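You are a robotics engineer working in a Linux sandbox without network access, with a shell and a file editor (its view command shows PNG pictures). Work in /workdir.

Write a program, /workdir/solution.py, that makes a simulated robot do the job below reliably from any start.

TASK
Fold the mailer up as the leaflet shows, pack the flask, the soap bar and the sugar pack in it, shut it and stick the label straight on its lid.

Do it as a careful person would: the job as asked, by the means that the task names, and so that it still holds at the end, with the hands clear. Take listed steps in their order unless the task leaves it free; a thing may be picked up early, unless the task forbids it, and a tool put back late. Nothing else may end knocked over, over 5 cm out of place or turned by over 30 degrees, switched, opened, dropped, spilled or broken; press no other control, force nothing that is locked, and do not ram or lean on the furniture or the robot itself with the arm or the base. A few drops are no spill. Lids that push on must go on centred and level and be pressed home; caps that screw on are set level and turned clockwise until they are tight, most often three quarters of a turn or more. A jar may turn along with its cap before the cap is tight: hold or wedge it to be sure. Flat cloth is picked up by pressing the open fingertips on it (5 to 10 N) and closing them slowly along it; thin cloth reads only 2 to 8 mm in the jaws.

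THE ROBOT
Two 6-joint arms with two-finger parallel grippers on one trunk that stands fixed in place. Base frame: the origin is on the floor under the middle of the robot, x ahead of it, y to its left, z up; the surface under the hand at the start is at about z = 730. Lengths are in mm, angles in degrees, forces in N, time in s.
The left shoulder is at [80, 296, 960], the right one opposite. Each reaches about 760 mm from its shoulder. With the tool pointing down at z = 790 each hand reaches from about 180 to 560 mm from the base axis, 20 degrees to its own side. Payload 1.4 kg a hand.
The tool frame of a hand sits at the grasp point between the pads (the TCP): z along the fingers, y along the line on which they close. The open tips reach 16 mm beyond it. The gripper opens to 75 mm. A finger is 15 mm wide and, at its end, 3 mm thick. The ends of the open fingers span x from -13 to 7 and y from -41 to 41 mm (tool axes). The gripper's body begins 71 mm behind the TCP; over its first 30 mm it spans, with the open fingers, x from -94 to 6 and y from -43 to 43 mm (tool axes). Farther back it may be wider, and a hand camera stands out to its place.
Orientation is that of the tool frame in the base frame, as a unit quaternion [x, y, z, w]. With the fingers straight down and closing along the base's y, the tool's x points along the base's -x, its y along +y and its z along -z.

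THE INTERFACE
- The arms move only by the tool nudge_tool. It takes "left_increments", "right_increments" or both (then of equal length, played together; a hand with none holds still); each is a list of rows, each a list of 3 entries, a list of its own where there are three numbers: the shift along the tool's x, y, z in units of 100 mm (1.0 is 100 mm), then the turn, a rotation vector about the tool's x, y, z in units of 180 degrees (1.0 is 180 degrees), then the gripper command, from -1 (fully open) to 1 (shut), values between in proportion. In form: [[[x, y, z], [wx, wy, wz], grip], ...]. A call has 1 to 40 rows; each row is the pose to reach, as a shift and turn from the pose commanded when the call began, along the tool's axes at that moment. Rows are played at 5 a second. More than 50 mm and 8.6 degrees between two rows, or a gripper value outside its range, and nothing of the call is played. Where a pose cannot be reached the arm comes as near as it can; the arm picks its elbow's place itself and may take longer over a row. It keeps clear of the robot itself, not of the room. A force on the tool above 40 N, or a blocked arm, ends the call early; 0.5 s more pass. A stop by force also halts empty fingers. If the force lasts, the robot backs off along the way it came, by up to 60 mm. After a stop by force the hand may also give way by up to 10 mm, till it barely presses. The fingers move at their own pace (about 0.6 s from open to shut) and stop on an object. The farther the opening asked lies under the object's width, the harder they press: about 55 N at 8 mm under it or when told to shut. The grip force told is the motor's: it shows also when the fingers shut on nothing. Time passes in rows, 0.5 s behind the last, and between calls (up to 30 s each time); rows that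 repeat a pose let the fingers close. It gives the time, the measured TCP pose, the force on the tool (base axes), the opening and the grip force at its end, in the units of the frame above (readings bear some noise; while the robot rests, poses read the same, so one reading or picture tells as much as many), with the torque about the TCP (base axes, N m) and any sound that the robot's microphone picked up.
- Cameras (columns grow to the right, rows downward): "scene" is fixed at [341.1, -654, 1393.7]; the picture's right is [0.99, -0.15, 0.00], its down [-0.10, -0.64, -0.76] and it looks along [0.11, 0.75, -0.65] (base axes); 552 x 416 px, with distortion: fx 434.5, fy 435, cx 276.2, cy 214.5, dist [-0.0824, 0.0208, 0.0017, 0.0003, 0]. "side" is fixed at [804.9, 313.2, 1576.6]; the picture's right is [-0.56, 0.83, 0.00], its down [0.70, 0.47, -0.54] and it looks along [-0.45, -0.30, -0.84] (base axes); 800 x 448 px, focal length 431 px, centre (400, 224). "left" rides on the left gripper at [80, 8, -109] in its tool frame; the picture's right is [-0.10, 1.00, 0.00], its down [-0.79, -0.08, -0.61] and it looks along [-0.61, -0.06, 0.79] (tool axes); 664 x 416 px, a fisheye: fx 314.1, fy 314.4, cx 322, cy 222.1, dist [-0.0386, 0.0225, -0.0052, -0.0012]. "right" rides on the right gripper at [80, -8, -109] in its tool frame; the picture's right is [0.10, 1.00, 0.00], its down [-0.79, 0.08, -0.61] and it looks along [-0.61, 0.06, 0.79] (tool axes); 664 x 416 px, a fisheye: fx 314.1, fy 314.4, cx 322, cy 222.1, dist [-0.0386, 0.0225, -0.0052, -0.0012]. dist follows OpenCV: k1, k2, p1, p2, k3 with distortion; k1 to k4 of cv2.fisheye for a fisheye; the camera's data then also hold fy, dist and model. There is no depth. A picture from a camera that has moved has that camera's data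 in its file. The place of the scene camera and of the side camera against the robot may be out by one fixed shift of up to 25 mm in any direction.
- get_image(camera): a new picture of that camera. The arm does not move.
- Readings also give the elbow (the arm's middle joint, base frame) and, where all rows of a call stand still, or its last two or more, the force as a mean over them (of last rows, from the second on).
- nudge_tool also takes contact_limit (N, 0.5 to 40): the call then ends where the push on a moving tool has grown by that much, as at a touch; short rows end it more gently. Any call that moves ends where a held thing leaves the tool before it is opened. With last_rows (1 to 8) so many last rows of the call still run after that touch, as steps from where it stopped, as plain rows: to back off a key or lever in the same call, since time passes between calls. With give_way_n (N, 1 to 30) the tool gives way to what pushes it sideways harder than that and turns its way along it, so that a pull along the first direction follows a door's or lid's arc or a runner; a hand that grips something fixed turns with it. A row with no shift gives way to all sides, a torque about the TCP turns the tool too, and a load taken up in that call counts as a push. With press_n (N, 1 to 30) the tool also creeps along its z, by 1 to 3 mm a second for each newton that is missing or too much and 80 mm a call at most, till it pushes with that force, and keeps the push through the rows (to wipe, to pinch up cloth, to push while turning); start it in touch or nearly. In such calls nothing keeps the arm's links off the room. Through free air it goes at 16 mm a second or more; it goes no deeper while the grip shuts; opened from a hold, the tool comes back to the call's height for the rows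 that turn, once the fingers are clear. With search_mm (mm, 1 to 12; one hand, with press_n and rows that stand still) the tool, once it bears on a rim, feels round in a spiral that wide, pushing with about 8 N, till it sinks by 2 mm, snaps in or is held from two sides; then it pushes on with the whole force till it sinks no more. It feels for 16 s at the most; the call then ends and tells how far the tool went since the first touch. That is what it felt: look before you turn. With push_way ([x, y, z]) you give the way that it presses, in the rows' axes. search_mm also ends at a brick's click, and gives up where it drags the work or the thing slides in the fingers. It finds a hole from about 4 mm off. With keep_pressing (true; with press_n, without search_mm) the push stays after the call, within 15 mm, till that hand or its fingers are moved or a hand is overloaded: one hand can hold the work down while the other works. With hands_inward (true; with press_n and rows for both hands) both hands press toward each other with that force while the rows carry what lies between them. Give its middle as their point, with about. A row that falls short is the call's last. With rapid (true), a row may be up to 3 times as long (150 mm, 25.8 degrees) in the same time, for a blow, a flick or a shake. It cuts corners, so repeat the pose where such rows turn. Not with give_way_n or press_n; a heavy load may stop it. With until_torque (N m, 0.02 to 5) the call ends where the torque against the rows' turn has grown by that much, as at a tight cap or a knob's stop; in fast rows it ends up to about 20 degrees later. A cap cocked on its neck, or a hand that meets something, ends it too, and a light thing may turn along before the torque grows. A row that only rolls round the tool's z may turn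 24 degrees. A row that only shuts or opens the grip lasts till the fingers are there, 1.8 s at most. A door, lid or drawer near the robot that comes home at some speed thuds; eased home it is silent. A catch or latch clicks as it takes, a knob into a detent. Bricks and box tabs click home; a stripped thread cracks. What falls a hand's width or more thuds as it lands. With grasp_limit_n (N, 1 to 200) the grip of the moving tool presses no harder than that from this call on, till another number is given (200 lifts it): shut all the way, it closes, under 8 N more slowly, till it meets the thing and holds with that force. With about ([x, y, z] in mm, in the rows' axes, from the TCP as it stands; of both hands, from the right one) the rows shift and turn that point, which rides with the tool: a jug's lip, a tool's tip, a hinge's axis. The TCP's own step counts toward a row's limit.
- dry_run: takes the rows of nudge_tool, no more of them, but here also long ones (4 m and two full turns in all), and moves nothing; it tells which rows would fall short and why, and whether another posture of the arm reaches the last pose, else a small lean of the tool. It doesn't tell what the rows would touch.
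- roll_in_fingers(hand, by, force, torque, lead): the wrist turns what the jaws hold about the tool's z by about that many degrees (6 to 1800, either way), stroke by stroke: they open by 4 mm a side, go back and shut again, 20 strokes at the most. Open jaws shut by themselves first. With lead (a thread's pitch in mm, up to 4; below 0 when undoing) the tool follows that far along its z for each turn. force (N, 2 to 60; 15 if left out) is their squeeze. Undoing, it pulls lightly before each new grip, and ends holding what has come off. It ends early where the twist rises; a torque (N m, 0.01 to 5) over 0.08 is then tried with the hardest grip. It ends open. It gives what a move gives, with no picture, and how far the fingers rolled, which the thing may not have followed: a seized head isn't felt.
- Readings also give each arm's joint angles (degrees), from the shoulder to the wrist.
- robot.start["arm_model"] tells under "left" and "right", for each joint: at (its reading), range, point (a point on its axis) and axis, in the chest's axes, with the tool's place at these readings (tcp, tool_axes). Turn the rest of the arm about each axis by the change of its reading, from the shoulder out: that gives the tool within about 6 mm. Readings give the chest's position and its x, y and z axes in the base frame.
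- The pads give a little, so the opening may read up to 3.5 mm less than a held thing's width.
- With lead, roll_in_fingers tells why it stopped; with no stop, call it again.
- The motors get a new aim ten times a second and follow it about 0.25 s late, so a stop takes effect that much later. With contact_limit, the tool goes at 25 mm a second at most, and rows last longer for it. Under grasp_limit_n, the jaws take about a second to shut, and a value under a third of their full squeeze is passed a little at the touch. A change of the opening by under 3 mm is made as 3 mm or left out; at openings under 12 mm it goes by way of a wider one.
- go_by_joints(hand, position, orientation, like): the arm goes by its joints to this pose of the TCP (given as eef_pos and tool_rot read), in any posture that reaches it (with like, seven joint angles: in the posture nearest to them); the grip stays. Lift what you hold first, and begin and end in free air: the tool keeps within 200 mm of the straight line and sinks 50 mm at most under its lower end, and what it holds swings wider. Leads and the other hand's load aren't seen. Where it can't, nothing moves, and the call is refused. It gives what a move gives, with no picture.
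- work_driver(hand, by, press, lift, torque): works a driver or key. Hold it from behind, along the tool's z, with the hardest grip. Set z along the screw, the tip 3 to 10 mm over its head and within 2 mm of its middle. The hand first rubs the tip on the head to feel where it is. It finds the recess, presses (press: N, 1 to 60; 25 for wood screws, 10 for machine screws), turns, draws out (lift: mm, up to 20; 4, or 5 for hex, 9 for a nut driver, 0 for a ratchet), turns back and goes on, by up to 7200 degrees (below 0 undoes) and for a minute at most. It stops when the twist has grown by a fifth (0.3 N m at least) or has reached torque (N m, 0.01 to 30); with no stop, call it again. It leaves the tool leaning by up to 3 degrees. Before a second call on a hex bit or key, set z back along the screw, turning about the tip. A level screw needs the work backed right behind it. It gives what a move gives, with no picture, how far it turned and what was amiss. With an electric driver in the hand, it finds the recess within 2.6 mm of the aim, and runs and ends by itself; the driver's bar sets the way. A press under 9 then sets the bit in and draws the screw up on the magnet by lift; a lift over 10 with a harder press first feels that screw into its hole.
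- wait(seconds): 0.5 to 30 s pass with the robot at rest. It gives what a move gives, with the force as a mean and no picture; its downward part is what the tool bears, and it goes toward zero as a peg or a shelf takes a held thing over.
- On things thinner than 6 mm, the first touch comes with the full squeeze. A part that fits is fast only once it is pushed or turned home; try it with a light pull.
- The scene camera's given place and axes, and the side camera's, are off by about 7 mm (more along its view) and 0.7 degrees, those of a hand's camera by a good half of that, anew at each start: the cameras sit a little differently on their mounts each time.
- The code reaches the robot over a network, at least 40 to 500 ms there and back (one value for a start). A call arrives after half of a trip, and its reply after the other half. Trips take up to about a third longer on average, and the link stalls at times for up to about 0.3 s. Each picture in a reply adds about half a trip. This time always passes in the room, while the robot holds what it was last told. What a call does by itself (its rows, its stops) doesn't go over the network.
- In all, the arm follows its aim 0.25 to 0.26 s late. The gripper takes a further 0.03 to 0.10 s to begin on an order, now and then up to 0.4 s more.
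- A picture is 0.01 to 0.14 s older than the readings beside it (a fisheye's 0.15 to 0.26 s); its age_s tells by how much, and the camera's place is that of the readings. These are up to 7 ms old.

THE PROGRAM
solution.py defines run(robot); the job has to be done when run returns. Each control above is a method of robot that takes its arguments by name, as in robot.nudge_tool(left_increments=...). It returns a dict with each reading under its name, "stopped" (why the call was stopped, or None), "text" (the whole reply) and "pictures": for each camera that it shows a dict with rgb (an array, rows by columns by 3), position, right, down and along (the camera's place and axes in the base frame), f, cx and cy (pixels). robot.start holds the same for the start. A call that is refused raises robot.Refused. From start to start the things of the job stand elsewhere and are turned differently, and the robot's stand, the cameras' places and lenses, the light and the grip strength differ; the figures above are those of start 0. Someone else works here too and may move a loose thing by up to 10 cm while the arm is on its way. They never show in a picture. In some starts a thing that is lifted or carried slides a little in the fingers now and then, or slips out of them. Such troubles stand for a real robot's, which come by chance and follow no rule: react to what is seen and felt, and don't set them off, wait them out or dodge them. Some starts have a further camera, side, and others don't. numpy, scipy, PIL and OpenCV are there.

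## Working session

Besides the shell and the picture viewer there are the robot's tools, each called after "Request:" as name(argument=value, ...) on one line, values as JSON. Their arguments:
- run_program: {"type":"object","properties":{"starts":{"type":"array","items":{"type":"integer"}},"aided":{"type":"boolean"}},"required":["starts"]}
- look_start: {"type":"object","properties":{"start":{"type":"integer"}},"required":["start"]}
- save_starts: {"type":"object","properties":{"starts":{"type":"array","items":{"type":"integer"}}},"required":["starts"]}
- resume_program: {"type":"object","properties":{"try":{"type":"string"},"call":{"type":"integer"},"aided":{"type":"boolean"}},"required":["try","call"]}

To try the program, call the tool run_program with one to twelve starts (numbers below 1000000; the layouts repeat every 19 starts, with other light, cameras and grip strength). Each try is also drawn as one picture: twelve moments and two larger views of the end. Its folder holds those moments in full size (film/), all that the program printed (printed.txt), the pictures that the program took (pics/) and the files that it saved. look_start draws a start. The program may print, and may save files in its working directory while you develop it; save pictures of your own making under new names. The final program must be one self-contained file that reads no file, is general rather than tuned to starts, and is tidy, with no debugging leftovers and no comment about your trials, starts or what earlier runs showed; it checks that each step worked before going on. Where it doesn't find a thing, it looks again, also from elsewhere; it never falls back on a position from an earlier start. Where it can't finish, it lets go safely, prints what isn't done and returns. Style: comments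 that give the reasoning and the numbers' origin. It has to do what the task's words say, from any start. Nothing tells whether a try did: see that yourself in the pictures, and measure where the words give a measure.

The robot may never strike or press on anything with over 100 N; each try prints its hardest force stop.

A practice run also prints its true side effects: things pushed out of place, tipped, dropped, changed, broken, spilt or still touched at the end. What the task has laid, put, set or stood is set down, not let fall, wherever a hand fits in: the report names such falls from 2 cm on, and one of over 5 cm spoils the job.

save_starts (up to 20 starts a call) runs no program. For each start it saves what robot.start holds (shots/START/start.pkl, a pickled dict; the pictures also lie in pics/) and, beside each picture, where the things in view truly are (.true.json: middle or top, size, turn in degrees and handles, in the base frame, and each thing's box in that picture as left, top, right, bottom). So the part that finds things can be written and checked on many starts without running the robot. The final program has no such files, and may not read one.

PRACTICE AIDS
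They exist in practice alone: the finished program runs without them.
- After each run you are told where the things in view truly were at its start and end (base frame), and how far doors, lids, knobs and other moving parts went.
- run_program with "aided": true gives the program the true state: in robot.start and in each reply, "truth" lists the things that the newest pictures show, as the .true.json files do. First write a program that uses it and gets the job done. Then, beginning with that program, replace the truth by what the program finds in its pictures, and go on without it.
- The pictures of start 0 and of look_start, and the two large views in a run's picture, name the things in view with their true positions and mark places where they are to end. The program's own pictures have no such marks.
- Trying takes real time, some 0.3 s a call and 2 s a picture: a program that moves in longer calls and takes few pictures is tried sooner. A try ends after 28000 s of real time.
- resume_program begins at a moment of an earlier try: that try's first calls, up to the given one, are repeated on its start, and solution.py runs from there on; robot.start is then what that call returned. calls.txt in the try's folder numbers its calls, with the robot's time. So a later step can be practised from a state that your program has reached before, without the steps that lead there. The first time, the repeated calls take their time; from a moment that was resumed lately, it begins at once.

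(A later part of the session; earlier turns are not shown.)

```bash
cd /workdir; cat src/pack.py; cat tools/lib.py
```

```text
# ---------------------------------------------------------------- goods and label

def nearer(T):
    """The hand on the side of this pose."""
    return HANDS[int(T[1, 3] < 0)]


def near(A, B, length, angle):
    return bool(np.all(np.less(gap(A, B), (length, angle))))


class Packer(Folder):
    """The steps that find and move things."""
    held = None         # the hand that carries something, and its grip

    # Poses of the left hand (the right one's mirror them) from which it looks over the table: x, y, height, pitch.
    # The second set is for what the first has not shown.
    OVERVIEWS = (((290, 330, 215, -12), (430, 300, 220, 5)), ((330, 180, 240, 0), (340, 450, 230, -5), (480, 400, 200, 15)))

    def survey(self, names):
        """Find these things, wherever they are on the table."""
        x, y = self.tracker.M[:2, 3]
        pictures = [self.picture('scene')]
        for views in self.OVERVIEWS:
            for hand, s in zip(HANDS, (1, -1)):
                for ahead, aside, height, pitch in views:
                    T = pose([ahead, s * aside + y / 2, TABLE + height], upright(180, pitch))
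                    if self.rate(hand, [(T, 75)], cards=[self.card()]) > 0:
                        self.travel(hand, T, 75)
                        pictures.append(self.picture(hand))
                self.park(hand)
            found = {name: find_anywhere(pictures, name, [(x + 130, y + 330), (x + 130, y - 330)]) for name in names}
            self.things.update({name: Block(T, BOUNDS[name]) for name, (score, T) in found.items() if score > 0.6})
            names = [name for name, (score, _) in found.items() if score <= 0.6]
            if not names:
                return
        raise Failure(f'the {names[0]} is not to be seen')

    def find_leaflet(self):
        """The leaflet stands close behind the blank and leans back by 35 degrees. If neither hand sees it there, it is not in the way."""
        guess = pose(self.tracker.M[:3, 3] + [370, 0, 0], rot('z', -90))
        for hand in (nearer(guess), other(nearer(guess))):
            picture = self.peer(hand, guess[:3, 3], slants=(50, 58))
            score, T = match(picture, LEAFLET_FOOT, guess, 160, 3, np.arange(-30, 30.1, 2))
            self.park(hand)
            if score > 0.3:
                self.things['leaflet'] = Block(T @ pose(R=rot('x', 55)), ((-250, 0, -150), (250, 325, 0)))
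                return

    def peer(self, hand, point, height=210, slants=(10, 30, 45)):
        """A picture of this point from so far above."""
        def place(slant, bearing):
            eye = point + height * (UP + np.tan(np.radians(slant)) * rot('z', bearing)[:, 0])
            # Pitched so, the camera sees the point between the fingertips and the picture's edge.
            return pose(eye, upright(bearing, slant - 20)) @ pose([-80, 0, 109])

        def rating(*option):
            T = place(*option)
            return min(self.rate(hand, [(T, 75)]), self.spare(self.posture(hand, T, 75), card=card) / 15)

        card = self.card()
        option = self.choose([(slant, bearing) for slant in slants for bearing in (180, 140, 220, 100, 260)], rating, 'a view')
        self.park(other(hand))
        self.travel(hand, place(*option), 75)
        return self.picture(hand)

    def locate(self, name):
        """Have a close look at a thing, which may have been moved by 100 mm; if it is not there, search the table."""
        for _ in range(3):
            thing = self.things[name]
            score, T = find(self.peer(nearer(thing.T), thing.T[:3, 3]), LOOKS[name], thing.T, 130)
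            if score < 0.5:
                self.survey([name])
                continue
            moved, thing.T = gap(thing.T, T)[0], T
            if moved < 30:
                return
        raise Failure(f'the {name} cannot be made out')

    def verify(self, hand, name):
        """Make sure that a thing is still there, now that the hand has come to it."""
        thing = self.things[name]
        score, T = match(self.picture(hand), LOOKS[name], thing.T, 30, 2, np.arange(-16, 16.1, 4))
        self.check(score > 0.25 and near(T, thing.T, 14, 10), f'the {name} is no longer where it was')

    # ------------------------------------------------------------ sliding

    def slide(self, name, T, goal, spots, opening):
        """Press two fingertips on one of these spots of something flat, and draw it from pose T to the goal.
        The tips hold twice as well as the table (friction 0.7 against 0.35)."""
        def place(spot, bearing, pitch, t):
            return between(T, goal, t) @ pose(spot, upright(bearing, pitch)) @ pose([-5 * np.sign(pitch), 0, -16])

        def rating(hand, *touch):
            keys = [(place(*touch, t), opening, TIP) for t in (0, 1)] + [(pose(50 * UP) @ place(*touch, 0), opening)]
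            return self.rate(hand, keys, cards=[card, None if name == 'mailer' else card, card], but=[name])

        card, force = self.card(), 6
        hand, *touch = self.choose([(hand, spot, bearing, pitch) for pitch in (0, 25, 45, -20) for hand in (nearer(T), other(nearer(T)))
                                    for spot in spots for bearing in range(-90, 270, 45)], rating, f'the {name}')
        self.park(other(hand))
        self.travel(hand, pose(50 * UP) @ place(*touch, 0), opening)
        if name == 'mailer':
            self.look(hand)
            self.check(near(self.tracker.M, T, 15, 6), 'the mailer is no longer where it was')
        else:
            self.verify(hand, name)
        self.creep(hand, place(*touch, 0), 36 * UP)
        self.go(hand, place(*touch, 0), push=-force * UP)
        way = unit(place(*touch, 1)[:3, 3] - place(*touch, 0)[:3, 3])
        self.go(hand, *[place(*touch, t) for t in (0.25, 0.5, 0.75, 1)], speed=8, push=force * (0.3 * way - UP))
        self.go(hand, place(*touch, 1))
        self.go(hand, pose(70 * UP) @ place(*touch, 1))
        return hand

    def sweep(self, goal):
        return [between(self.tracker.M, goal, t) for t in (0.25, 0.5, 0.75, 1)]

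    def drag(self, site):
        """Slide the blank to the site, stroke by stroke; by a detour if the feeder is in the straight way."""
        for _ in range(6):
            M = self.tracker.M
            if near(M, site, 7, 2.5):
                return
            shift = site[:3, 3] - M[:3, 3]
            goals = [goal for goal in (site, pose(shift * [0, 1, 0]) @ M, pose(shift) @ M, pose(-shift) @ site) if not near(goal, M, 7, 2.5)]
            goal = max(goals, key=lambda goal: min(3, *map(self.clearance, self.sweep(goal))))
            self.clear_way([*self.sweep(goal), site])
            hand = self.slide('mailer', M, goal, [(X, Y, CARD) for Y in (35, 0, 90, 170) for X in (0, 45, -45)], 75)
            self.tracker.put(goal)
            self.look(hand, 'scene', moved=12)
        self.check(near(self.tracker.M, site, 15, 5), 'the blank does not slide')

    def shift(self, site):
        """Draw the mailer to the site by its front wall."""
        if not near(self.tracker.M, site, 7, 2.5):
            hand = self.hold_front(HANDS, (30, 65), site)
            self.go(hand, *[M @ inv(self.tracker.M) @ self.here(hand) for M in self.sweep(site)], speed=8)
            self.tracker.put(site)
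            self.let_go(hand)
            self.look(hand, 'scene', moved=8)

    def work_area(self, sites):
        """The card's points as the mailer passes these poses. While its sides are open, the hands need the whole flat blank's room."""
        angles = self.tracker.angles if self.tracker.angles['left outer'] > 80 else {}
        return np.vstack([card_points(M, angles) for M in sites])

    def clear_way(self, sites):
        """Slide aside the items that lie where the mailer is to go."""
        area = self.work_area(sites)
        for name in ITEMS:
            for _ in range(3):
                if name in self.things and self.things[name].distance(area).min() < 22:
                    self.locate(name)
                    self.set_aside(name, area)

    def set_aside(self, name, area):
        """Slide an item, by the shortest free way, to a place off this area where it can be gripped."""
        thing, card, area = self.things[name], self.card(), cKDTree(area)
        others = [one for one in self.things.values() if one is not thing]

        def room(T):
            points = apply(T, thing.skin())
            return min(card.query(points, distance_upper_bound=60)[0].min(), *[one.distance(points).min() for one in others])

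        def rating(goal):
            score = min(area.query(apply(goal, thing.skin()), distance_upper_bound=60)[0].min() - 28, room(goal) - 15) / 15
            if score < 0 or min(room(between(thing.T, goal, t)) for t in np.linspace(0.1, 0.9, 9)) < min(room(thing.T) - 2, 8):
                return -1
            return min(score, max(self.rate_grip(name, goal, card, *grip) for grip in self.GRIPS))

        y = thing.T[1, 3]
        goals = [pose(thing.T[:3, 3] + length * rot('z', heading)[:, 0], rot('z', turn) @ thing.T[:3, :3])
                 for length in range(30, 240, 25) for turn in (0, 35, -35) for heading in range(0, 360, 20)]
        # The table is sure to reach this far round the work.
        goal, = self.choose([(T,) for T in goals if 290 < T[0, 3] < 600 and 150 < T[1, 3] * np.sign(y) < max(abs(y), 360)],
                            rating, f'a free place for the {name}')
        self.slide(name, thing.T, goal, [(-3, 0, 0)], 24)
        thing.T = goal
        self.locate(name)

    # ------------------------------------------------------------ packing

    # Where each item goes in the box (X, Y), and how far it leans as it is set down: the fingers
    # thicken by 20 degrees towards the hand and would else meet the side walls.
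    BERTHS = {'soap bar': (57, 10, -15), 'sugar pack': (-57, 10, 15), 'flask': (0, 5, 0)}
    # From which end the hand comes, and how far it is pitched to keep its body off the standing lid.
    GRIPS = ((1, 33), (-1, 33), (1, 40), (-1, 40))

    @staticmethod
    def grip(way, pitch):
        """The hand's pose in an item's frame, with the jaws across its width."""
        return pose([0, 0, -9], upright(90 + 90 * way, pitch)) @ pose([0, 0, -11])

    def berth(self, name, way, pitch):
        (X, Y, lean), (_, half, height) = self.BERTHS[name], np.abs(BOUNDS[name][0])
        item = pose([X, Y, CARD + abs(sin(lean)) * half], rot('y', lean) @ rot('z', 90 * way)) @ pose(height * UP)
        return self.tracker.M @ item @ self.grip(way, pitch)

    def rate_grip(self, name, T, card, *grip):
        T = T @ self.grip(*grip)
        return min(self.rate(nearer(T), [(T, 70), (pose(60 * UP) @ T, 70)], cards=[card] * 2, but=[name]),
                   card.query(apply(T, both(ROUGH_FINGER, 70)), distance_upper_bound=30)[0].min() / 10 - 1)

    def rate_berth(self, hand, name, *grip):
        return self.rate(hand, [(self.berth(name, *grip), 50)], but=ITEMS)

    def take(self, name):
        """Pick an item up, after sliding it to a better place if need be."""
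        card = self.card()
        self.locate(name)
        for _ in range(3):
            if max(self.rate_grip(name, self.things[name].T, card, *grip) for grip in self.GRIPS) < 0.15:
                self.set_aside(name, self.work_area([self.tracker.M]))
        thing = self.things[name]
        hand = nearer(thing.T)
        grip = self.choose(self.GRIPS, lambda *grip: min(self.rate_grip(name, thing.T, card, *grip), self.rate_berth(hand, name, *grip)),
                           f'the {name}')
        arm, T = self.arms[hand], thing.T @ self.grip(*grip)
        self.travel(hand, pose(60 * UP) @ T, 70)
        self.verify(hand, name)
        self.creep(hand, T, 40 * UP)
        self.go(hand, T, opening=0, grasp_limit_n=10, hold=8)       # gentle enough for a light carton
        self.check(abs(arm.width - 2 * thing.high[1]) < 5, f'the {name} is not properly in the jaws')
        arm.load, self.held = apply(inv(self.grip(*grip)), thing.skin()), (hand, grip)
        self.go(hand, pose(50 * UP) @ T, speed=10)

    def unload(self):
        self.held = None
        for arm in self.arms.values():
            arm.load = np.zeros((0, 3))

    def pack(self, name):
        if not self.held or self.arms[self.held[0]].width < 35:
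            self.unload()
            self.take(name)
        hand, grip = self.held
        arm, X = self.arms[hand], self.BERTHS[name][0]

        def above(Y, share=1.0):
            return share * self.tracker.M[:3, :3] @ [-X / 3, Y, 85]

        self.approach(hand, lambda: pose(above(-5)) @ self.berth(name, *grip))
        T = self.berth(name, *grip)
        self.creep(hand, T, above(-5, 0.6))
        self.check(arm.width > 35, f'the {name} has slipped out of the jaws')
        self.unload()
        del self.things[name]
        self.go(hand, T, push=-2 * UP)
        T = pose(6 * self.tracker.M[:3, 1]) @ T
        self.go(hand, T, speed=3)
        self.go(hand, T, opening=arm.width + 7, hold=4)
        self.go(hand, pose(above(-25)) @ T, speed=12)
        self.look(hand, moved=4)

    # ------------------------------------------------------------ the label

    LABEL_SPOT = np.array([12, 1, 64.0])        # the leaflet has it a little right of the lid's middle
    # The camera's side, and the hand's lean to the front and pitch. The more it leans, the less the label is bent.
    LABEL_GRIPS = [(bearing, lean, pitch) for lean, pitch in ((50, 0), (42, 0), (50, -20), (35, 0), (42, -20), (50, -40), (35, -20), (40, -40))
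                   for bearing in (0, 180)]

    @staticmethod
    def label_grip(bearing, lean, pitch):
        """The hand's pose in the label's frame, with the tips on the strip that stands out from the feeder."""
        return pose([0, -12, 0], rot('x', lean) @ upright(bearing, pitch)) @ pose(-TIP)

    def laying_pose(self, grip, Y, Z, opening=0):
        """The lower fingertip this far from where it holds the laid label."""
        bearing, lean, pitch = grip
        return self.at(self.LABEL_SPOT + [0, Y - 12, Z], rot('x', min(lean, 45)) @ upright(bearing, pitch), [0, cos(bearing) * opening / 2, 16])

    def choose_label_grip(self):
        L, card = self.things['label'].T, self.card()

        def rating(*grip):
            T = L @ self.label_grip(*grip)
            keys = [(T, 20), (pose(-18 * L[:3, 1]) @ T, 20), (self.laying_pose(grip, -19, 3, 16), 16), (self.laying_pose(grip, 7, 70), 0)]
            return self.rate(nearer(L), keys, cards=[card] * 4, but=['label'])

        return self.choose(self.LABEL_GRIPS, rating, 'the label')

    def take_label(self):
        """Pinch the label's free edge and peel it off the feeder. Returns the hand and its grip."""
        self.locate('label')
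        L, grip = self.things['label'].T, self.choose_label_grip()
        hand, T, back = nearer(L), L @ self.label_grip(*grip), -18 * L[:3, 1]
        self.travel(hand, pose(back + 40 * UP) @ T, 20)
        self.verify(hand, 'label')
        self.creep(hand, pose(back) @ T, 30 * UP)
        self.go(hand, T, speed=5)
        self.go(hand, T, opening=[0], speed=5, grasp_limit_n=200, hold=4)
        self.go(hand, pose(back + 35 * UP) @ T, speed=4)
        self.go(hand, pose(95 * UP) @ T)
        return hand, grip

    def lay_label(self, hand, grip):
        """Let the far edge touch first and lower the label on to the lid; then draw the lower finger out from under it."""
        self.approach(hand, lambda: self.laying_pose(grip, 7, 70))
        self.creep(hand, self.laying_pose(grip, 7, 22), 30 * UP)
        self.go(hand, self.laying_pose(grip, 2, 12), self.laying_pose(grip, 0, 3), speed=4)
        self.go(hand, self.laying_pose(grip, 0, 3, 16), opening=[16], speed=4, hold=4)
        self.go(hand, self.laying_pose(grip, -19, 3, 16), self.laying_pose(grip, -34, 30, 16), speed=4)

    def find_label(self, hand):
        """The label's pose on the lid."""
        spot = self.tracker.M @ pose(self.LABEL_SPOT)
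        picture = self.peer(hand, spot[:3, 3], 190)
        self.look(hand)
        score, T = find(picture, (((-52, 52, -32, 32), CARD_COLOUR, 0), *LOOKS['label'][1:]), spot, 60)
        self.check(score > 0.5, 'the label is not to be seen on the lid')
        return T

    def smooth_label(self, hand, L):
        """Rub the label down from its middle to both ends, in three rows a fingertip wide."""
        for Y in (0, -15, 15):
            T = L @ pose([0, Y, 0], upright(-90)) @ pose(-TIP)
            self.travel(hand, pose(30 * UP) @ T, 0)
            self.creep(hand, T, 24 * UP)
            self.go(hand, T, push=-8 * UP)
            self.go(hand, T, opening=[72], push=-8 * UP, speed=8)
            self.go(hand, T)
            self.go(hand, pose(30 * UP) @ T)
import pickle,sys,json,glob,os
import numpy as np
from where import folder,every
np.set_printoptions(precision=2,suppress=True,linewidth=170)
def _load(*names):
    for n in names: exec(compile(open(f'/workdir/src/{n}.py').read(),f'/workdir/src/{n}.py','exec'),globals())
_load(*open('/workdir/src/ORDER').read().split())
def log(run):
    return pickle.load(open(folder(run)+'/log.pkl','rb'))
def save(im,name='a'): cv2.imwrite(f'/workdir/v/{name}.png',np.ascontiguousarray(im[...,::-1] if im.ndim==3 else im))
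def sheet(ims,n):
    h=max(i.shape[0] for i in ims); w=max(i.shape[1] for i in ims)
    ims=[np.pad(i,((0,h-i.shape[0]),(0,w-i.shape[1]),(0,0))) for i in ims]
    ims+=[ims[0]*0]*(-len(ims)%n)
    return np.vstack([np.hstack(ims[i:i+n]) for i in range(0,len(ims),n)])
def bot_from(run,mark):
    def build(o):
        if isinstance(o,tuple) and len(o)==3 and isinstance(o[0],str) and o[0]=='OBJ':
            x=object.__new__(globals()[o[1]]); x.__dict__.update({k:build(v) for k,v in o[2].items()}); return x
        if isinstance(o,dict): return {k:build(v) for k,v in o.items()}
        return o
    b=build(pickle.load(open(folder(run)+f'/mark_{mark}.pkl','rb'))[1]); b.tracker.arms=b.arms; return b
def set_state(b,ex):
    b.tracker.x=ex['x'].copy()
    for h in HANDS:
        a=b.arms[h]; a.q=ex[h]['q']; a.way=ex[h]['way']; a.errors=ex['x'][b.tracker.block[h]]
def up(b):
    b.__class__=globals().get('Packer',Folder); b.things=getattr(b,'things',{})
    for a in b.arms.values(): a.straight=a.chain(STRAIGHT); a.load=np.zeros((0,3)); a.push=getattr(a,'push',np.zeros(6))
    return b
def why(b,hand,T,opening=0,beside=None,card=None,tip=None):
    a=b.arms[hand]; q=a.solve(T,0); read,true=b.posture(hand,T,opening,tip); free=true[2*len(ROUGH_FINGER):]
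    v=dict(joint=a.leeway(q),plat=np.min(np.maximum(read[:,0]-168,read[:,2]-900)-read[:,3]),table=np.min(free[:,2]-free[:,3])-738)
    if beside is not None: v.update(guard=distance(read,beside[0])-35,arms=distance(true,beside[1])-15)
    if card is not None: v['card']=np.min(card.query(free[:,:3])[0]-free[:,3]-4)
    for n,t in b.things.items(): v[n[:5]]=np.min(t.distance(true[:,:3])-true[:,3]-8)
    return f"{hand[0]} q{q.round().astype(int)} "+' '.join(f'{k}={x:.0f}' for k,x in v.items() if x<30)
def nearest(b,hand,T,opening,angles=None,n=3):
    """which panels are nearest to which part of the hand (tool coords)"""
    true=b.posture(hand,T,opening)[1]; out=[]
    for name in PANELS:
        pts=card_points(b.tracker.M,{**b.tracker.angles,**(angles or {})},[name]); dd=cKDTree(pts).query(true[:,:3])[0]-true[:,3]-1.5; k=dd.argmin()
        out.append((dd[k],name,apply(inv(T),true[k,:3]).round().astype(int).tolist()))
    return ' '.join(f'{nm}:{d:.0f}{p}' for d,nm,p in sorted(out)[:n])
def states(run):
    """(call, true angles, extras, reply) after each call"""
    L=log(run); n0=int(open(folder(run)+'/solution.py').read().split('\nN0 = ')[-1].split('\n')[0]); st={}; out={}
    names={'mailer front wall': 'front', 'mailer back wall': 'back', 'mailer lid': 'lid', 'mailer tuck flap': 'tuck'}
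    for s in HANDS: names.update({f'mailer {s} {a}': f'{s} {c}' for a, c in (('inner wall', 'inner'), ('outer wall', 'outer'), ('wall top', 'top'), ('front ear', 'front ear'), ('back ear', 'back ear'), ('lid wing', 'wing'))})
    for i,(nm,kw,r,ex) in enumerate(L):
        for t in r.get('truth') or []:
            if t['name'] in names: st[names[t['name']]]=t['now']
        out[n0+i]=(dict(st),ex,r,nm,kw)
    return out
def force(b,hand,told,q,point=TIP):
    a=b.arms[hand]; T,p,ax=a.chain(q); J=np.cross(ax,apply(T,point)-p)/1000; tau=np.radians(told-q)*STIFFNESS; w=1/(np.radians(a.lag.mean(0))*STIFFNESS)
    return np.linalg.lstsq(J*w[:,None],tau*w,rcond=None)[0]
def stiffness(b,hand,q,point=TIP):
    a=b.arms[hand]; T,p,ax=a.chain(q); J=np.cross(ax,apply(T,point)-p)/1000; return J.T@np.diag(1/STIFFNESS)@J*1000
def truths(run):
    L=log(run); T={}; out=[]
    for l in L:
        for t in l[2].get('truth') or []: T[t['name']]=t
        out.append(dict(T))
    return out
_G={}
def gains_of(run):
    n=folder(run).split('start')[-1]
    if n not in _G:
        st=pickle.load(open(f'/workdir/shots/{n}/start.pkl','rb')); _G[n]={}
        m=[t for t in json.load(open(glob.glob(f'/workdir/shots/{n}/pics/*scene.true.json')[0]))['things'] if t['name']=='mailer'][0]
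        for c in ('scene','left','right'): _G[n][c]=white_balance(Picture(c,st['pictures'][c]),card_points(pose([*m['centre'][:2],TABLE],rot('z',m['yaw'])),{}))
    return _G[n]
def looks(run,need='P'):
    """(call, bot set to that moment, picture, extras, truth) for each picture of a run"""
    L=log(run); b=up(bot_from(run,'end')); b.gains=getattr(b,'gains',None) or gains_of(run); TT=truths(run); w={}
    n0=int(open(folder(run)+'/solution.py').read().split('\nN0 = ')[-1].split('\n')[0])
    for i,(nm,kw,r,ex) in enumerate(L):
        for h in HANDS: w[h]=r.get(h+'_grip_width',w.get(h))
        if nm=='get_image' and need in ex:
            set_state(b,ex)
            for h in HANDS: b.arms[h].width=w[h]
            if 'P' in ex: b.tracker.P=ex['P'].copy(); b.tracker.x=ex['x0'].copy()
            yield n0+i,b,b.picture(kw['camera'],r['pictures'][kw['camera']]),ex,TT[i]
def overlay(p,tr,mask=True):
    im=np.clip(p.colour,0,255).astype(np.uint8).copy()
    if mask:
        im[is_card(cv2.blur(p.colour,(3,3)))]|=np.uint8([128,0,0]); im[p.covered>0]|=np.uint8([0,0,128])
    poses=panel_poses(tr.M,tr.angles)
    for n in PANELS: cv2.polylines(im,[np.int32(p.project(apply(poses[n],RIMS[n]))[0]*8)],True,(0,255,0),1,cv2.LINE_AA,3)
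    return np.ascontiguousarray(im[::-1,::-1]) if p.name in HANDS else im
def small(im,k=0.62): return cv2.resize(im,None,fx=k,fy=k,interpolation=cv2.INTER_AREA)
def layout(n):
    T={}
    for f in glob.glob(f'/workdir/shots/{n}/pics/*.true.json'):
        for t in json.load(open(f))['things']: T[t['name']]=t
    return T
def tpose(t): return pose([*t['centre'][:2],TABLE],rot('z',t['yaw']))
```

```bash
cd /workdir; export OMP_NUM_THREADS=1 OPENBLAS_NUM_THREADS=1; echo 57; python3 tools/calls.py 57 400 421 2>&1 | tail -20; echo 62; python3 tools/calls.py 62 422 488 2>&1 | tail -60
```

```text
57
Traceback (most recent call last):
  File "/workdir/tools/calls.py", line 7, in <module>
    set_state(b,S[ref][1]); G=b.tracker.M@inv(tpose(TT[ref-n0]['mailer']))
                ~^^^^^
KeyError: 400
62
422 r 100,-23,85 w44 M380,3,-91 lbe=90 lo=27 rfe=98 lfe=99 lt=54 li=10 ri=14 ro=30 rt=52 rbe=93
426 r 101,13,9 w44 ro=9
428 r 101,10,6 w2 rfe=89 ro=16 rbe=90
432 l -220,-30,58 w75 ba=86 fr=80
435 l -140,-18,53 w75 lo=46 lt=71 li=21
436 l -123,-17,57 w75 lt=75
437 l -113,-16,64 w65 lo=54 lt=71 li=23
438 l -102,-16,66 w57 lo=73 lt=63 li=19
439 l -93,-15,60 w49 lo=88
440 l -87,-14,48 w52 lt=71 li=30
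441 l -88,-13,37 w38 lfe=94 lt=69 li=66
442 l -97,-14,35 w18 lfe=89 li=97
443 l -100,-12,35 w9 M379,2,-89 li=110
446 r 99,-15,28 w29 M377,2,-90 rbe=92
447 r 100,-12,28 w3 M376,4,-91
452 l -103,-15,33 w9 lt=72
453 l -102,-17,28 w9 li=107
455 l -103,-13,35 w30 lt=74
460 r 98,-47,108 w30 fr=91
464 r 142,-24,48 w75 ri=30 ro=45 rt=68
465 r 124,-22,55 w75 ro=48
466 r 113,-19,64 w66 ro=53 rt=65
467 r 102,-18,65 w57 ri=26 ro=73 rt=58
468 r 92,-16,59 w48 ro=90 rt=55
469 r 89,-18,45 w52 ri=36 ro=85 rt=76
470 r 89,-19,34 w38 ri=54 ro=88 rt=85 rbe=89
471 r 96,-19,33 w18 ri=80
472 r 96,-19,37 w16 lo=90 ri=84
473 r 96,-19,37 w16 ri=87 rt=81
474 r 96,-19,36 w15 ri=89
475 r 98,-20,35 w15 M375,6,-91 t1 ri=92 rt=78
476 r 101,-23,31 w9 ri=102
480 l -102,-12,35 w29 lt=77 li=102
481 l -100,-41,124 w29 M375,4,-91
482 l -370,-83,225 w29 ba=83
```

```bash
cd /workdir; export OMP_NUM_THREADS=1 OPENBLAS_NUM_THREADS=1; echo 57; python3 tools/calls.py 57 402 421 2>&1 | tail -20; echo 80:12; python3 tools/calls.py 80:12 544 615 2>&1 | tail -60; echo 80:3;  python3 tools/calls.py 80:3 590 690 2>&1 | tail -60
```

```text
57
Traceback (most recent call last):
  File "/workdir/tools/calls.py", line 7, in <module>
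    set_state(b,S[ref][1]); G=b.tracker.M@inv(tpose(TT[ref-n0]['mailer']))
    ~~~~~~~~~^^^^^^^^^^^^^
  File "/workdir/tools/lib.py", line 24, in set_state
    b.tracker.x=ex['x'].copy()
                ~~^^^^^
KeyError: 'x'
80:12
544 l -102,-68,98 w35 M339,14,-97 li=20 rfe=99 ro=30 fr=80 lt=54 rt=57 ri=14 lo=30 rbe=101 lfe=99 lbe=101
551 l -60,-63,42 w3 M342,13,-97
552 l -63,-59,42 w3 M365,-6,-99 fr=83
553 l -62,-60,41 w35 fr=80
563 r 101,85,26 w2 rbe=90
564 r 97,59,35 w2 M349,-10,-99 ba=50
571 l -102,50,36 w2 M349,-12,-98 lbe=90
575 l -102,30,21 w2 M402,-8,-98 li=24 lo=23 lbe=87
579 r 105,-12,45 w44 ro=26
581 r 102,17,7 w44 ro=0
583 r 101,14,5 w2 rfe=87 ro=9
587 l -215,-22,63 w75 li=20 lt=45 lo=20 ba=86
590 l -140,2,54 w75 li=37 lt=62 lo=36
591 l -122,-6,54 w75 li=34 lt=58 lo=32
592 l -115,-6,59 w66 li=38 lt=16 lo=47
595 l -111,-5,58 w56 li=25 lt=8 lo=57
597 l -109,-5,59 w57 li=23
598 l -96,-5,59 w48 M404,-9,-99 li=-0 lt=-14 lo=82
599 l -86,-3,56 w52 li=6 lo=90 lbe=92
600 l -86,-3,53 w39 li=22 lbe=105
601 l -89,-2,51 w37 li=-2 ro=12 lt=20 lbe=108
602 l -92,-1,51 w36 lt=24
605 r 97,-52,29 w30 M421,-10,-88 fr=68 lt=17 lbe=102
606 r 102,-53,29 w4 M421,-6,-88 rfe=82 fr=65 lt=12 lo=97 lfe=106
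607 r 101,-58,26 w4 right hand out of reach, approached as far as the arm can: row 4 (row 4: the arm would meet the robot's body; short by 7.0 mm and 1.0 degrees)
610 l -92,3,51 w62 li=27 lo=76 lfe=99
611 l -102,-41,111 w61 lt=15 lo=56 rbe=88
615 r 94,-99,94 w31 M418,-7,-89
80:3
590  M361,-13,-90 ro=32 rbe=103 rt=49 ri=20 lbe=103 lt=50 li=20 lo=30 rfe=99 fr=81 lfe=99
605 l -58,-64,41 w3 M382,-47,-89 fr=84
606 l -56,-63,41 w35 fr=81
616 r 100,89,30 w2 M383,-44,-89 rbe=90
617 r 100,55,37 w2 M377,-48,-89 ba=51
624 l -101,46,38 w2 M378,-51,-89 lbe=90
628 l -99,31,26 w2 M406,-54,-91
633 r 101,8,28 w44 ro=30
634 r 102,16,7 w44 ro=3
636 r 102,15,4 w2 ro=11 rfe=88
640 l -219,-17,58 w75 ba=76
643 l -140,1,51 w75 lt=61 li=36 lo=43
645 l -114,3,64 w66 lo=51
646 l -103,1,67 w57 lt=55 li=33 lo=69
647 l -93,3,61 w48 lo=86
648 l -86,0,48 w52 lbe=93 li=51
649 l -86,1,41 w38 lt=47 li=85 lo=90 lfe=96
652 l -92,1,37 w23 lbe=89 lt=42 li=111 lfe=90
653 l -94,2,37 w17 lt=46 li=117
654 l -95,2,37 w16 ro=8
655 r 101,16,5 w2 lt=49
656 r 102,-16,27 w30 ro=15 lt=55 li=123
657 r 100,-14,27 w2 M405,-56,-92 t1
658 r 101,-18,21 w2 lt=58
659 l -99,1,38 w8 li=121
665 l -100,1,36 w30 li=101
666 l -100,2,36 w8 M403,-55,-92 lt=62 li=118
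670 r 98,-53,102 w30 ba=82 fr=91
686 r 137,-30,49 w75 ro=38 rt=65 ri=39
687 r 121,-29,55 w75 ro=32 rt=56 ri=32
688 r 119,-29,55 w66 ro=37 rt=7 ri=83
```

```bash
cd /workdir; export OMP_NUM_THREADS=1 OPENBLAS_NUM_THREADS=1; cat > tools/times.py <<'E'
"""times.py RUN: robot time by stage, split into rows, waits, pictures and the rest (computing)"""
import sys,re; sys.path.insert(0,'/workdir/tools')
from lib import *
run=sys.argv[1]; L=log(run); txt=open(folder(run)+'/log.txt').read()
marks=[(int(a),b) for a,b in re.findall(r'\[(\d+)\] DONE \d+ (\w+ \d+s)',txt)]+[(len(L)-1,'rest')]
lo=0
for hi,name in marks:
    rows=wait=pics=n=0
    for nm,kw,r,ex in L[lo+1:hi+1]:
        if nm=='nudge_tool': rows+=len(kw.get('left_increments') or kw.get('right_increments'))/5; n+=1
        if nm=='wait': wait+=kw['seconds']
        if nm=='get_image': pics+=1
    t=[l[2]['time'] for l in L[lo:hi+1] if 'time' in l[2]]
    print(hi,name,f'total {t[-1]-t[0]:.0f} rows {rows:.0f} moves {n} wait {wait:.0f} pics {pics}'); lo=hi
E
python3 tools/times.py 80:12; python3 tools/times.py 80:3; ls -la runs/080_start12 runs/080_start3 | head -50; cat tools/lg.py
```

```text
40 find_mailer 20s total 124 rows 68 moves 18 wait 1 pics 18
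56 find_things 28s total 58 rows 18 moves 9 wait 0 pics 7
227 raise_ends 22s total 538 rows 199 moves 128 wait 157 pics 26
469 raise_front 35s total 689 rows 274 moves 179 wait 156 pics 50
506 crease_end 6s total 107 rows 68 moves 30 wait 0 pics 7
544 crease_end 7s total 118 rows 75 moves 31 wait 0 pics 7
690 rest total 487 rows 203 moves 106 wait 1 pics 36
40 find_mailer 19s total 112 rows 68 moves 18 wait 1 pics 18
56 find_things 27s total 53 rows 18 moves 9 wait 0 pics 7
339 raise_ends 41s total 720 rows 301 moves 209 wait 194 pics 50
461 raise_front 20s total 290 rows 125 moves 90 wait 72 pics 24
499 crease_end 6s total 99 rows 73 moves 31 wait 0 pics 7
537 crease_end 6s total 107 rows 75 moves 31 wait 0 pics 7
809 rest total 627 rows 328 moves 174 wait 2 pics 92
runs/080_start12:
total 141432
drwxr-xr-x  4 agent agent      4096 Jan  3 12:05 .
drwxr-xr-x 88 agent agent      4096 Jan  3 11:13 ..
-rw-r--r--  1 agent agent     15744 Jan  1  1970 calls.txt
drwxr-xr-x  2 agent agent      4096 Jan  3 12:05 film
-rw-r--r--  1 agent agent   1414591 Jan  1  1970 film.png
-rw-r--r--  1 agent agent 142515058 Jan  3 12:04 log.pkl
-rw-r--r--  1 agent agent     11096 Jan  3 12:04 log.txt
-rw-r--r--  1 agent agent    100731 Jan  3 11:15 mark_0.pkl
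-rw-r--r--  1 agent agent    102287 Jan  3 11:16 mark_1.pkl
-rw-r--r--  1 agent agent    102287 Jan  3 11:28 mark_2.pkl
-rw-r--r--  1 agent agent    102288 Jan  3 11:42 mark_3.pkl
-rw-r--r--  1 agent agent    102288 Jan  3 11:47 mark_4.pkl
-rw-r--r--  1 agent agent    102288 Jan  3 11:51 mark_5.pkl
-rw-r--r--  1 agent agent    102288 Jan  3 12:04 mark_end.pkl
drwxr-xr-x  2 agent agent     12288 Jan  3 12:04 pics
-rw-r--r--  1 agent agent         0 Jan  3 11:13 printed.txt
-rw-r--r--  1 agent agent    116756 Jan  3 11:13 solution.py

runs/080_start3:
total 184080
drwxr-xr-x  4 agent agent      4096 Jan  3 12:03 .
drwxr-xr-x 88 agent agent      4096 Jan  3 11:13 ..
-rw-r--r--  1 agent agent     18498 Jan  1  1970 calls.txt
drwxr-xr-x  2 agent agent      4096 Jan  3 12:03 film
-rw-r--r--  1 agent agent   1402980 Jan  1  1970 film.png
-rw-r--r--  1 agent agent 186182692 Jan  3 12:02 log.pkl
-rw-r--r--  1 agent agent     10007 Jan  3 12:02 log.txt
-rw-r--r--  1 agent agent    100731 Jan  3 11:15 mark_0.pkl
-rw-r--r--  1 agent agent    102287 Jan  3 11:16 mark_1.pkl
-rw-r--r--  1 agent agent    102288 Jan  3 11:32 mark_2.pkl
-rw-r--r--  1 agent agent    102288 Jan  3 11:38 mark_3.pkl
-rw-r--r--  1 agent agent    102288 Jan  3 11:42 mark_4.pkl
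-rw-r--r--  1 agent agent    102288 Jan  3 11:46 mark_5.pkl
-rw-r--r--  1 agent agent    102288 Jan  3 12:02 mark_end.pkl
drwxr-xr-x  2 agent agent     20480 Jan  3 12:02 pics
-rw-r--r--  1 agent agent         0 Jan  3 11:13 printed.txt
-rw-r--r--  1 agent agent    116756 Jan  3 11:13 solution.py
"""compact view of a run's log: only what changed from line to line"""
import sys,re,glob
from where import folder
f=folder(sys.argv[1])+'/log.txt'; last={}; m0=None; lo=int(sys.argv[2]) if len(sys.argv)>2 else 0; hi=int(sys.argv[3]) if len(sys.argv)>3 else 9999
for l in open(f):
    l=l.rstrip(); n=re.match(r'\[(\d+)\]',l)
    m=re.search(r' M\[(.*?)\] (\S+) t(\S+)(.*)',l)
    if m:
        M='M'+','.join(str(round(float(x))) for x in m[1].split(','))+f' {float(m[2]):.0f}'+(f' t{m[3]}' if m[3]!='0' else ''); out=[M] if M!=m0 else []; m0=M
        for k,v in re.findall(r'(\w+)=(\S+)',m[4]):
            if abs(float(v)-last.get(k,0))>=1.5: out.append(f'{k}={float(v):.0f}'); last[k]=float(v)
        l=l[:m.start()]+' '+' '.join(out)
    l=re.sub(r'\[([-\d. ]+)\]',lambda x:'['+' '.join(f'{float(v):.0f}' for v in x[1].split())+']',l); l=re.sub(r'(\[[-\d ]+\])\1',r'\1',l).replace('np.float64','')
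    if not n or lo<=int(n[1])<=hi: print(l[:200])
```

```bash
cd /workdir; python3 tools/lg.py 80:12 56 545 | cut -c1-130 | head -90
```

```text
[56] DONE 1 find_things 28s flas[-3 -1 -1] soap[-0 1 3] suga[-2 0 -2] labe[-1 -4 0] leaf[689 42 -94]
[56] left back ear panel left 86.0 -1 30 45 1.0
[65] ODD ['stopped in row 11 (left hand): the held thing left the tool; the comma']
[70] look l 209/267  lbe~26  M333,29,732 -96 lbe=26
[85] look l 186/240  lbe~80  M336,28,732 -97 lbe=76
[98] look l 203/251  lbe~96  M337,28,732 -97 lbe=102
[98] left inner panel left 8 -1 30 45 0.9
[110] look l 233/288  li~22  liw=24
[122] look l 239/292  li~37  M336,31,732 -97 liw=49
[135] look l 230/300  li~62  M338,33,732 -97 liw=71
[135] right back ear panel right -86.0 1 30 45 1.0
[150] look r 235/271  rbe~26  M337,33,732 -96 rbe=25
[150] right back ear panel left -86.0 1 30 45 1.0
[164] look l 193/233  rbe~80  M337,41,732 -96 rbe=75
[177] look l 201/246  rbe~96 WRONG rbe96/101 rbe=101
[177] right inner panel right 0 1 0 30 0.8
[190] look r 230/291  ri~13  M337,39,732 -96 riw=13
[202] look r 231/288  ri~20  M337,40,732 -96 riw=21
[214] look r 223/298  ri~25  M336,38,732 -95 riw=35
[214] right inner panel right -8 1 15 30 0.3
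[216] look r 233/302  WRONG rbe96/101 
[227] look r 222/305  ri~62  M334,34,732 -95 riw=61
[227] DONE 2 raise_ends 22s
[227] mailer left [0 35 3] -90 0 1
[294] front panel right 28 -1 0 30 0.5
[307] look r 161/176  fr~13  M336,14,732 -95
[319] look r 159/174  fr~13  
[331] look r 160/171  fr~14  M335,14,732 -95 fw=16
[331] front panel right 85 -1 15 38 0.5
[343] look r 154/180  fr~28  M334,14,732 -97 fw=30
[343] front panel right 85 -1 15 30 0.8
[355] look r 149/180  fr~32  M333,15,731 -97 fw=43
[355] front panel right 28 -1 15 38 0.8
[368] look r 139/192  fr~77  M342,13,732 -98 fw=66
[368] front panel right 28 -1 30 45 0.8
[381] look r 150/217  fr~81  M341,13,731 -98 fw=77
[394] look r 154/220  fr~81  M340,13,732 -98 fw=79
[407] look r 150/218  fr~81  M339,13,731 -98
[420] look r 147/218  fr~81  M339,14,731 -98
[433] look r 148/218  fr~81  M337,14,731 -98
[446] look r 153/219  fr~81  M337,13,732 -97
[446] Trouble with raising the front wall: the front panel does not stay up
[451] look ls 311/370 321/345  fr~78 ba~-0 li~-0 tu~-0 WRONG rbe95/101 
[456] look rs 345/413 391/436  WRONG rbe96/101 
[456] front panel right 28 -1 30 45 0.7
[469] look r 146/218  fr~81  M335,13,731 -97
[469] DONE 3 raise_front 35s
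[469] front wall right 72 34 1
[475] left front ear 90 30 0 1
[477] look l 266/407  WRONG fr78/83 M335,13,732 -97 fw=83
[481] look l 264/412  lfe~93  M336,12,732 -98 lfe=99
[481] left side 10 1
[483] look l 280/385  WRONG fr78/83 lfe94/99 
[492] look l 307/388  lo~42 lt~0 li~32 WRONG li34/40 fr78/83 lt6/-2 lfe90/99 liw=40 low=38 lwt=-2
[494] look l 260/339  WRONG li31/40 fr78/83 lt10/-2 lfe90/99 M335,12,732 -98
[504] look l 329/445  lo~40 lt~45 li~10 WRONG fr78/83 lt62/54 lfe90/99 liw=20 low=30 lwt=54
[506] DONE 4 crease_end 6s
[506] front wall left 72 34 1
[509] look l 283/389  WRONG lt60/54 lfe90/99 fw=80
[513] right front ear 90 30 0 0.7
[515] look r 278/374 off[6 1 0]  M337,12,732 -98 fw=82
[519] look r 290/455  rfe~93 WRONG rfe92/99 lt60/54 lfe90/99 M339,14,732 -97 rfe=99
[519] right side 0 1
[521] look r 226/344  WRONG rfe91/99 lt59/54 lfe90/99 
[530] look r 242/369 off[9 1 -0] ro~42 rt~0 ri~32 WRONG rfe91/99 rt9/-2 ri33/40 lfe90/99 M339,13,732 -97 riw=40 row=36 rwt=-2
[530] right side 10 0.8
[532] look r 293/386  WRONG rfe90/99 rt5/-2 lfe91/99 
[542] look r 243/368 off[5 2 -0] ro~40 rt~45 ri~10 WRONG rfe90/99 rt49/57 ri20/14 lfe91/99 M339,14,731 -97 riw=14 row=30 rwt=57
[544] DONE 5 crease_end 7s
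[544] front wall left 65 34 1
```

```bash
cd /workdir; export OMP_NUM_THREADS=1 OPENBLAS_NUM_THREADS=1; grep -l "heard" runs/*/log.txt; cat > /tmp/a.py <<'E'
import sys; sys.path.insert(0,'/workdir/tools')
from lib import *
def short(k): return ''.join(w[0] for w in k.split()) if ' ' in k else k[:2]
for run in sys.argv[1:]:
    S=states(run); hs=[n for n in S if 'click' in str(S[n][2].get('heard'))]
    print('run',run,hs)
    for h in hs:
        for n in (h-4,h-2,h-1,h,h+1,h+3):
            if n in S:
                a,ex,r,nm,kw=S[n]; fresh={t['name'] for t in r.get('truth') or []}
                print(n,r.get('heard'),r.get('left_grip_width'),r.get('right_grip_width'),' '.join(f'{short(k)}={v:.1f}' for k,v in sorted(a.items()) if abs(v)>3), 'F' if 'mailer front wall' in fresh else '', 'B' if 'mailer back wall' in fresh else '')
E
python3 /tmp/a.py $(grep -l "click" runs/*/log.txt | sed 's/runs\/0*//;s/_start.*//' | sort -u)
```

```text
runs/061_start12/log.txt
runs/063_start12/log.txt
run 61 [447]
443 None 12.8 2.6 ba=86.4 lbe=89.6 lfe=90.5 li=101.7 lo=89.9 lt=71.6 rbe=92.7 rfe=93.0 ri=13.7 ro=30.0 rt=52.2  
445 None 9.0 2.9 ba=86.4 lbe=89.6 lfe=89.6 li=110.3 lo=90.0 lt=69.7 rbe=92.5 rfe=92.9 ri=13.7 ro=30.0 rt=52.2  
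446 None 9.3 2.9 ba=86.4 lbe=89.5 lfe=89.5 li=100.9 lo=89.7 lt=79.4 rbe=92.6 rfe=93.0 ri=13.7 ro=30.0 rt=52.2  
447 click, click 9.3 2.9 ba=86.4 lbe=89.5 lfe=89.5 li=100.1 lo=89.7 lt=80.2 rbe=92.6 rfe=92.9 ri=13.7 ro=30.0 rt=52.2  
448 None 10.6 2.9 ba=86.4 lbe=89.5 lfe=89.5 li=99.0 lo=89.7 lt=81.4 rbe=91.6 rfe=91.8 ri=13.7 ro=29.9 rt=52.2  
run 63 [494, 504]
490 None None None ba=83.3 fr=90.2 lbe=89.8 lfe=89.5 li=100.3 lo=89.7 lt=78.9 rfe=89.5 ro=89.6 rt=79.3 F B
492 None 0.0 29.8 ba=83.3 fr=90.2 lbe=89.8 lfe=89.5 li=100.3 lo=89.7 lt=78.9 rfe=89.5 ro=89.6 rt=79.3 F B
493 None 0.0 29.8 ba=83.3 fr=90.1 lbe=89.9 lfe=89.5 li=100.1 lo=89.7 lt=79.2 rfe=89.5 ro=89.6 rt=79.3 F B
494 click, click 0.0 29.8 ba=85.8 fr=90.1 lbe=89.9 lfe=89.5 li=99.0 lo=89.7 lt=80.3 rfe=89.5 ro=89.6 rt=79.3 F B
495 None 0.0 29.8 ba=85.9 fr=90.1 lbe=89.8 lfe=89.5 li=99.0 lo=89.6 lt=80.3 rfe=89.5 ro=89.6 rt=79.3 F B
497 None 0.0 29.8 ba=85.9 fr=90.1 lbe=89.7 lfe=89.5 li=99.0 lo=89.6 lt=80.3 rfe=89.5 ro=89.6 rt=79.5  
500 None None None ba=85.9 fr=90.1 lbe=89.7 lfe=89.5 li=99.0 lo=89.6 lt=80.3 rbe=89.6 rfe=89.5 ri=99.7 ro=89.6 rt=79.5 F B
502 None 0.0 0.0 ba=85.9 fr=90.1 lbe=89.7 lfe=89.5 li=99.0 lo=89.6 lt=80.3 rbe=89.6 rfe=89.5 ri=99.7 ro=89.6 rt=79.5 F B
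503 None 0.0 0.0 ba=85.9 fr=90.1 lbe=89.7 lfe=89.5 li=99.0 lo=89.6 lt=80.3 rbe=89.6 rfe=89.5 ri=99.7 ro=89.6 rt=79.5 F B
504 click, click 0.0 0.0 ba=89.2 fr=90.1 lbe=89.7 lfe=89.5 li=99.0 lo=89.6 lt=80.3 rbe=89.5 rfe=89.5 ri=98.9 ro=89.6 rt=80.4 F B
505 None 0.0 0.0 ba=89.3 fr=90.1 lbe=89.7 lfe=89.5 li=99.0 lo=89.6 lt=80.3 rbe=89.5 rfe=89.5 ri=98.9 ro=89.6 rt=80.4 F B
507 None 0.0 0.0 ba=89.3 fr=90.1 lbe=89.7 lfe=89.5 li=99.0 lo=89.6 lt=80.3 rbe=89.5 rfe=89.5 ri=98.9 ro=89.6 rt=80.4  
```

```bash
cd /workdir; export OMP_NUM_THREADS=1 OPENBLAS_NUM_THREADS=1; for r in 060 061; do echo == $r; sed -n '/^def experiment/,$p' runs/${r}_start12/solution.py | cut -c1-220; done; ALL=1 python3 tools/calls.py 61 422 452 | tail -22;  ALL=1 python3 tools/calls.py 60 422 470 | tail -22
```

```text
== 060
def experiment(d):
    aid(); b = upgrade(d.restore())
    wait = d.r.wait
    def long(seconds):
        for _ in range(3): r = wait(seconds=30 if seconds == 3 else seconds)
        return r
    b.look('left', 3); b.prise('front', 170)
    class R:
        def __getattr__(s, n): return long if n == 'wait' else getattr(real, n)
    real = d.r; d.r = R(); d.verbose = True
    b.prise('front', 170)
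    for _ in range(2): d.wait(seconds=3); d.say(d.angles())
== 061
def experiment(d):
    aid(); b = upgrade(d.restore()); d.verbose = True
    pitch = b.hold_ears('right'); d.mark('held')
    b.roll('left'); d.mark('rolled')
    b.go('right', b.ears_pose('right', pitch, 4), push=-8 * UP, hold=6, grasp_limit_n=12)
    b.go('right', b.ears_pose('right', pitch, 10), push=-12 * UP, hold=6); d.mark('drawn')
    L = here(b, 'left')
    b.go('left', L, opening=[7.5], grasp_limit_n=200, hold=5)
    b.go('left', pose(-8 * UP) @ L, push=-15 * UP, hold=5)
    b.go('left', pose(-8 * UP) @ L, push=-25 * UP, hold=5)
    b.go('left', pose(-8 * UP) @ L, opening=[11], push=-5 * UP, hold=5)
    b.go('left', pose(-8 * UP) @ L, opening=[0], hold=5)
    b.go('left', pose(-8 * UP) @ L, opening=[11], hold=5)
    b.go('left', pose(-8 * UP) @ L, opening=[30], hold=5)
426 r 101,11,24 w44
427 r 101,13,25 w2 rfe=91 rbe=90
428 l -103,31,22 w30
429 l -101,-33,88 w30
430 r 100,10,23 w2
431 l -221,-29,59 w75 ba=86
433 l -204,-15,48 w75
434 l -139,-20,52 w75 lo=47 lt=72 li=21
435 l -123,-19,57 w75 lt=75
436 l -112,-18,64 w66 lo=55 lt=71
437 l -102,-17,66 w57 lo=72 lt=63
438 l -92,-17,59 w49 M378,2,-90 lo=89 li=18
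439 l -89,-15,47 w51 lfe=96 lt=71 li=36
440 l -91,-13,35 w38 lfe=89 lt=77 li=61
441 l -96,-12,31 w19 M376,1,-89 li=88
442 l -98,-12,32 w14 lt=74 li=98
443 r 98,8,19 w3 li=102 rbe=93
444 r 99,8,6 w3 lt=70 li=104
445 l -101,-13,32 w9 li=110
446 l -101,-13,26 w9 lt=79 li=101
447 l -104,-16,19 w9 heard: click, click
448 l -101,-21,6 w11 M376,4,-89Traceback (most recent call last):
  File "/workdir/tools/calls.py", line 7, in <module>
    set_state(b,S[ref][1]); G=b.tracker.M@inv(tpose(TT[ref-n0]['mailer']))
                ~^^^^^
KeyError: 422
```

```bash
cd /workdir; export OMP_NUM_THREADS=1 OPENBLAS_NUM_THREADS=1; python3 tools/lg.py 80:3 537 720 | cut -c1-170; cat > /tmp/a.py <<'E'
import sys; sys.path.insert(0,'/workdir/tools')
from lib import *
ims=[]
for n,b,p,ex,T in looks('80:3'):
    if n in (618,620,629,640,672,674):
        ims.append(small(overlay(p,b.tracker),0.7)); print(n,p.name)
save(sheet(ims,3))
E
python3 /tmp/a.py
```

```text
[537] DONE 5 crease_end 6s
[540] ee place for the soap bar [494 264] 1
[540] soap bar left [-3 0 0] -90 0 1
[588] Trouble with rolling the sides over the ears: the soap bar cannot be made out
[592] look ls 264/339 406/475  fr~78 ba~-0 li~-0 tu~-0 WRONG lt44/50 lfe92/99 fw=81
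[597] look rs 292/375 103/107  WRONG lbe98/103 lt45/50 lfe92/99 
[597] front wall left 65 34 1
[600] look l 210/294 off[-5 -0 0] WRONG lbe97/103 lt45/50 
[609] look ls 196/288 315/360  WRONG lbe97/103 M382,-47,732 -89
[610] right back ear 0 90 0.2
[612] look r 221/282 off[0 0 0] WRONG lt45/50 
[618] look r 45/90 off[-4 0 -0] ba~50 rbe~90 WRONG lt45/50 ba62/51 M377,-48,731 -89 bw=51 l=-2 rbe=90
[618] left back ear 36 90 -0.0
[620] look l 125/257 off[-0 2 0] WRONG ba62/51 M377,-49,731 -89 low=29
[629] look r 82/179  ba~85 lbe~90 WRONG ba83/76 M406,-54,731 -91 bw=76 lbe=90 row=31
[629] right back ear 30 0.2
[631] look r 118/211  WRONG lbe68/90 
[639] left side 30 -5 0.8
[641] look l 117/190  WRONG ro31/13 lbe70/91 rfe98/88 rfe=88 row=13
[649] ODD ['stopped in row 9 (left hand): the held thing left the tool; the comman']
[670] right side 30 -5 0.7
[674] look r 54/149 off[-38 -27 1] WRONG ro31/15 lt80/62 li99/118 rfe98/88 ba75/82 fr80/91 M402,-55,732 -92 bw=82 fw=91 lfe=90 liw=118 low=90 lwt=62 row=15
[676] look r 0/206  WRONG ro31/15 lt80/62 li99/118 lo85/90 rfe98/88 ba75/82 fr80/91 
[679] look slr 101/319 0/192 0/184 off[-20 5 -2] WRONG ro31/15 lbe68/90 lt80/62 li106/118 lo78/90 rfe98/88 ba75/82 fr80/91 
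[681] look r 0/267 off[-19 -21 8] WRONG ro31/15 lbe68/90 lt80/62 li106/118 lo82/90 rfe98/88 ba75/82 fr80/91 
[684] look slr 112/341 0/219 0/192 off[-19 3 -2] WRONG ro31/15 lbe66/90 lt79/62 li106/118 lo46/90 rfe98/88 ba75/82 fr80/91 
[688] ODD ['stopped in row 4 (right hand): the held thing left the tool; the comma']
[701] ODD ['right hand out of reach, approached as far as the arm can: row 2 (row ']
[701] Trouble with rolling the sides over the ears: the right hand was stopped (out of reach)
[715] look ls 214/305 337/444 off[-2 -2 1] fr~80 ba~75 li~-0 tu~0 WRONG rt30/21 ri44/53 lbe62/91 lt1/46 li109/62 M412,-12,732 -93 bw=38 fw=79 liw=62 lwt=46 rbe=104 riw=53
[720] look rs 214/319 90/145  WRONG ri48/53 lbe62/91 lt3/46 li107/62 low=49
618 right
620 left
629 right
674 right
```

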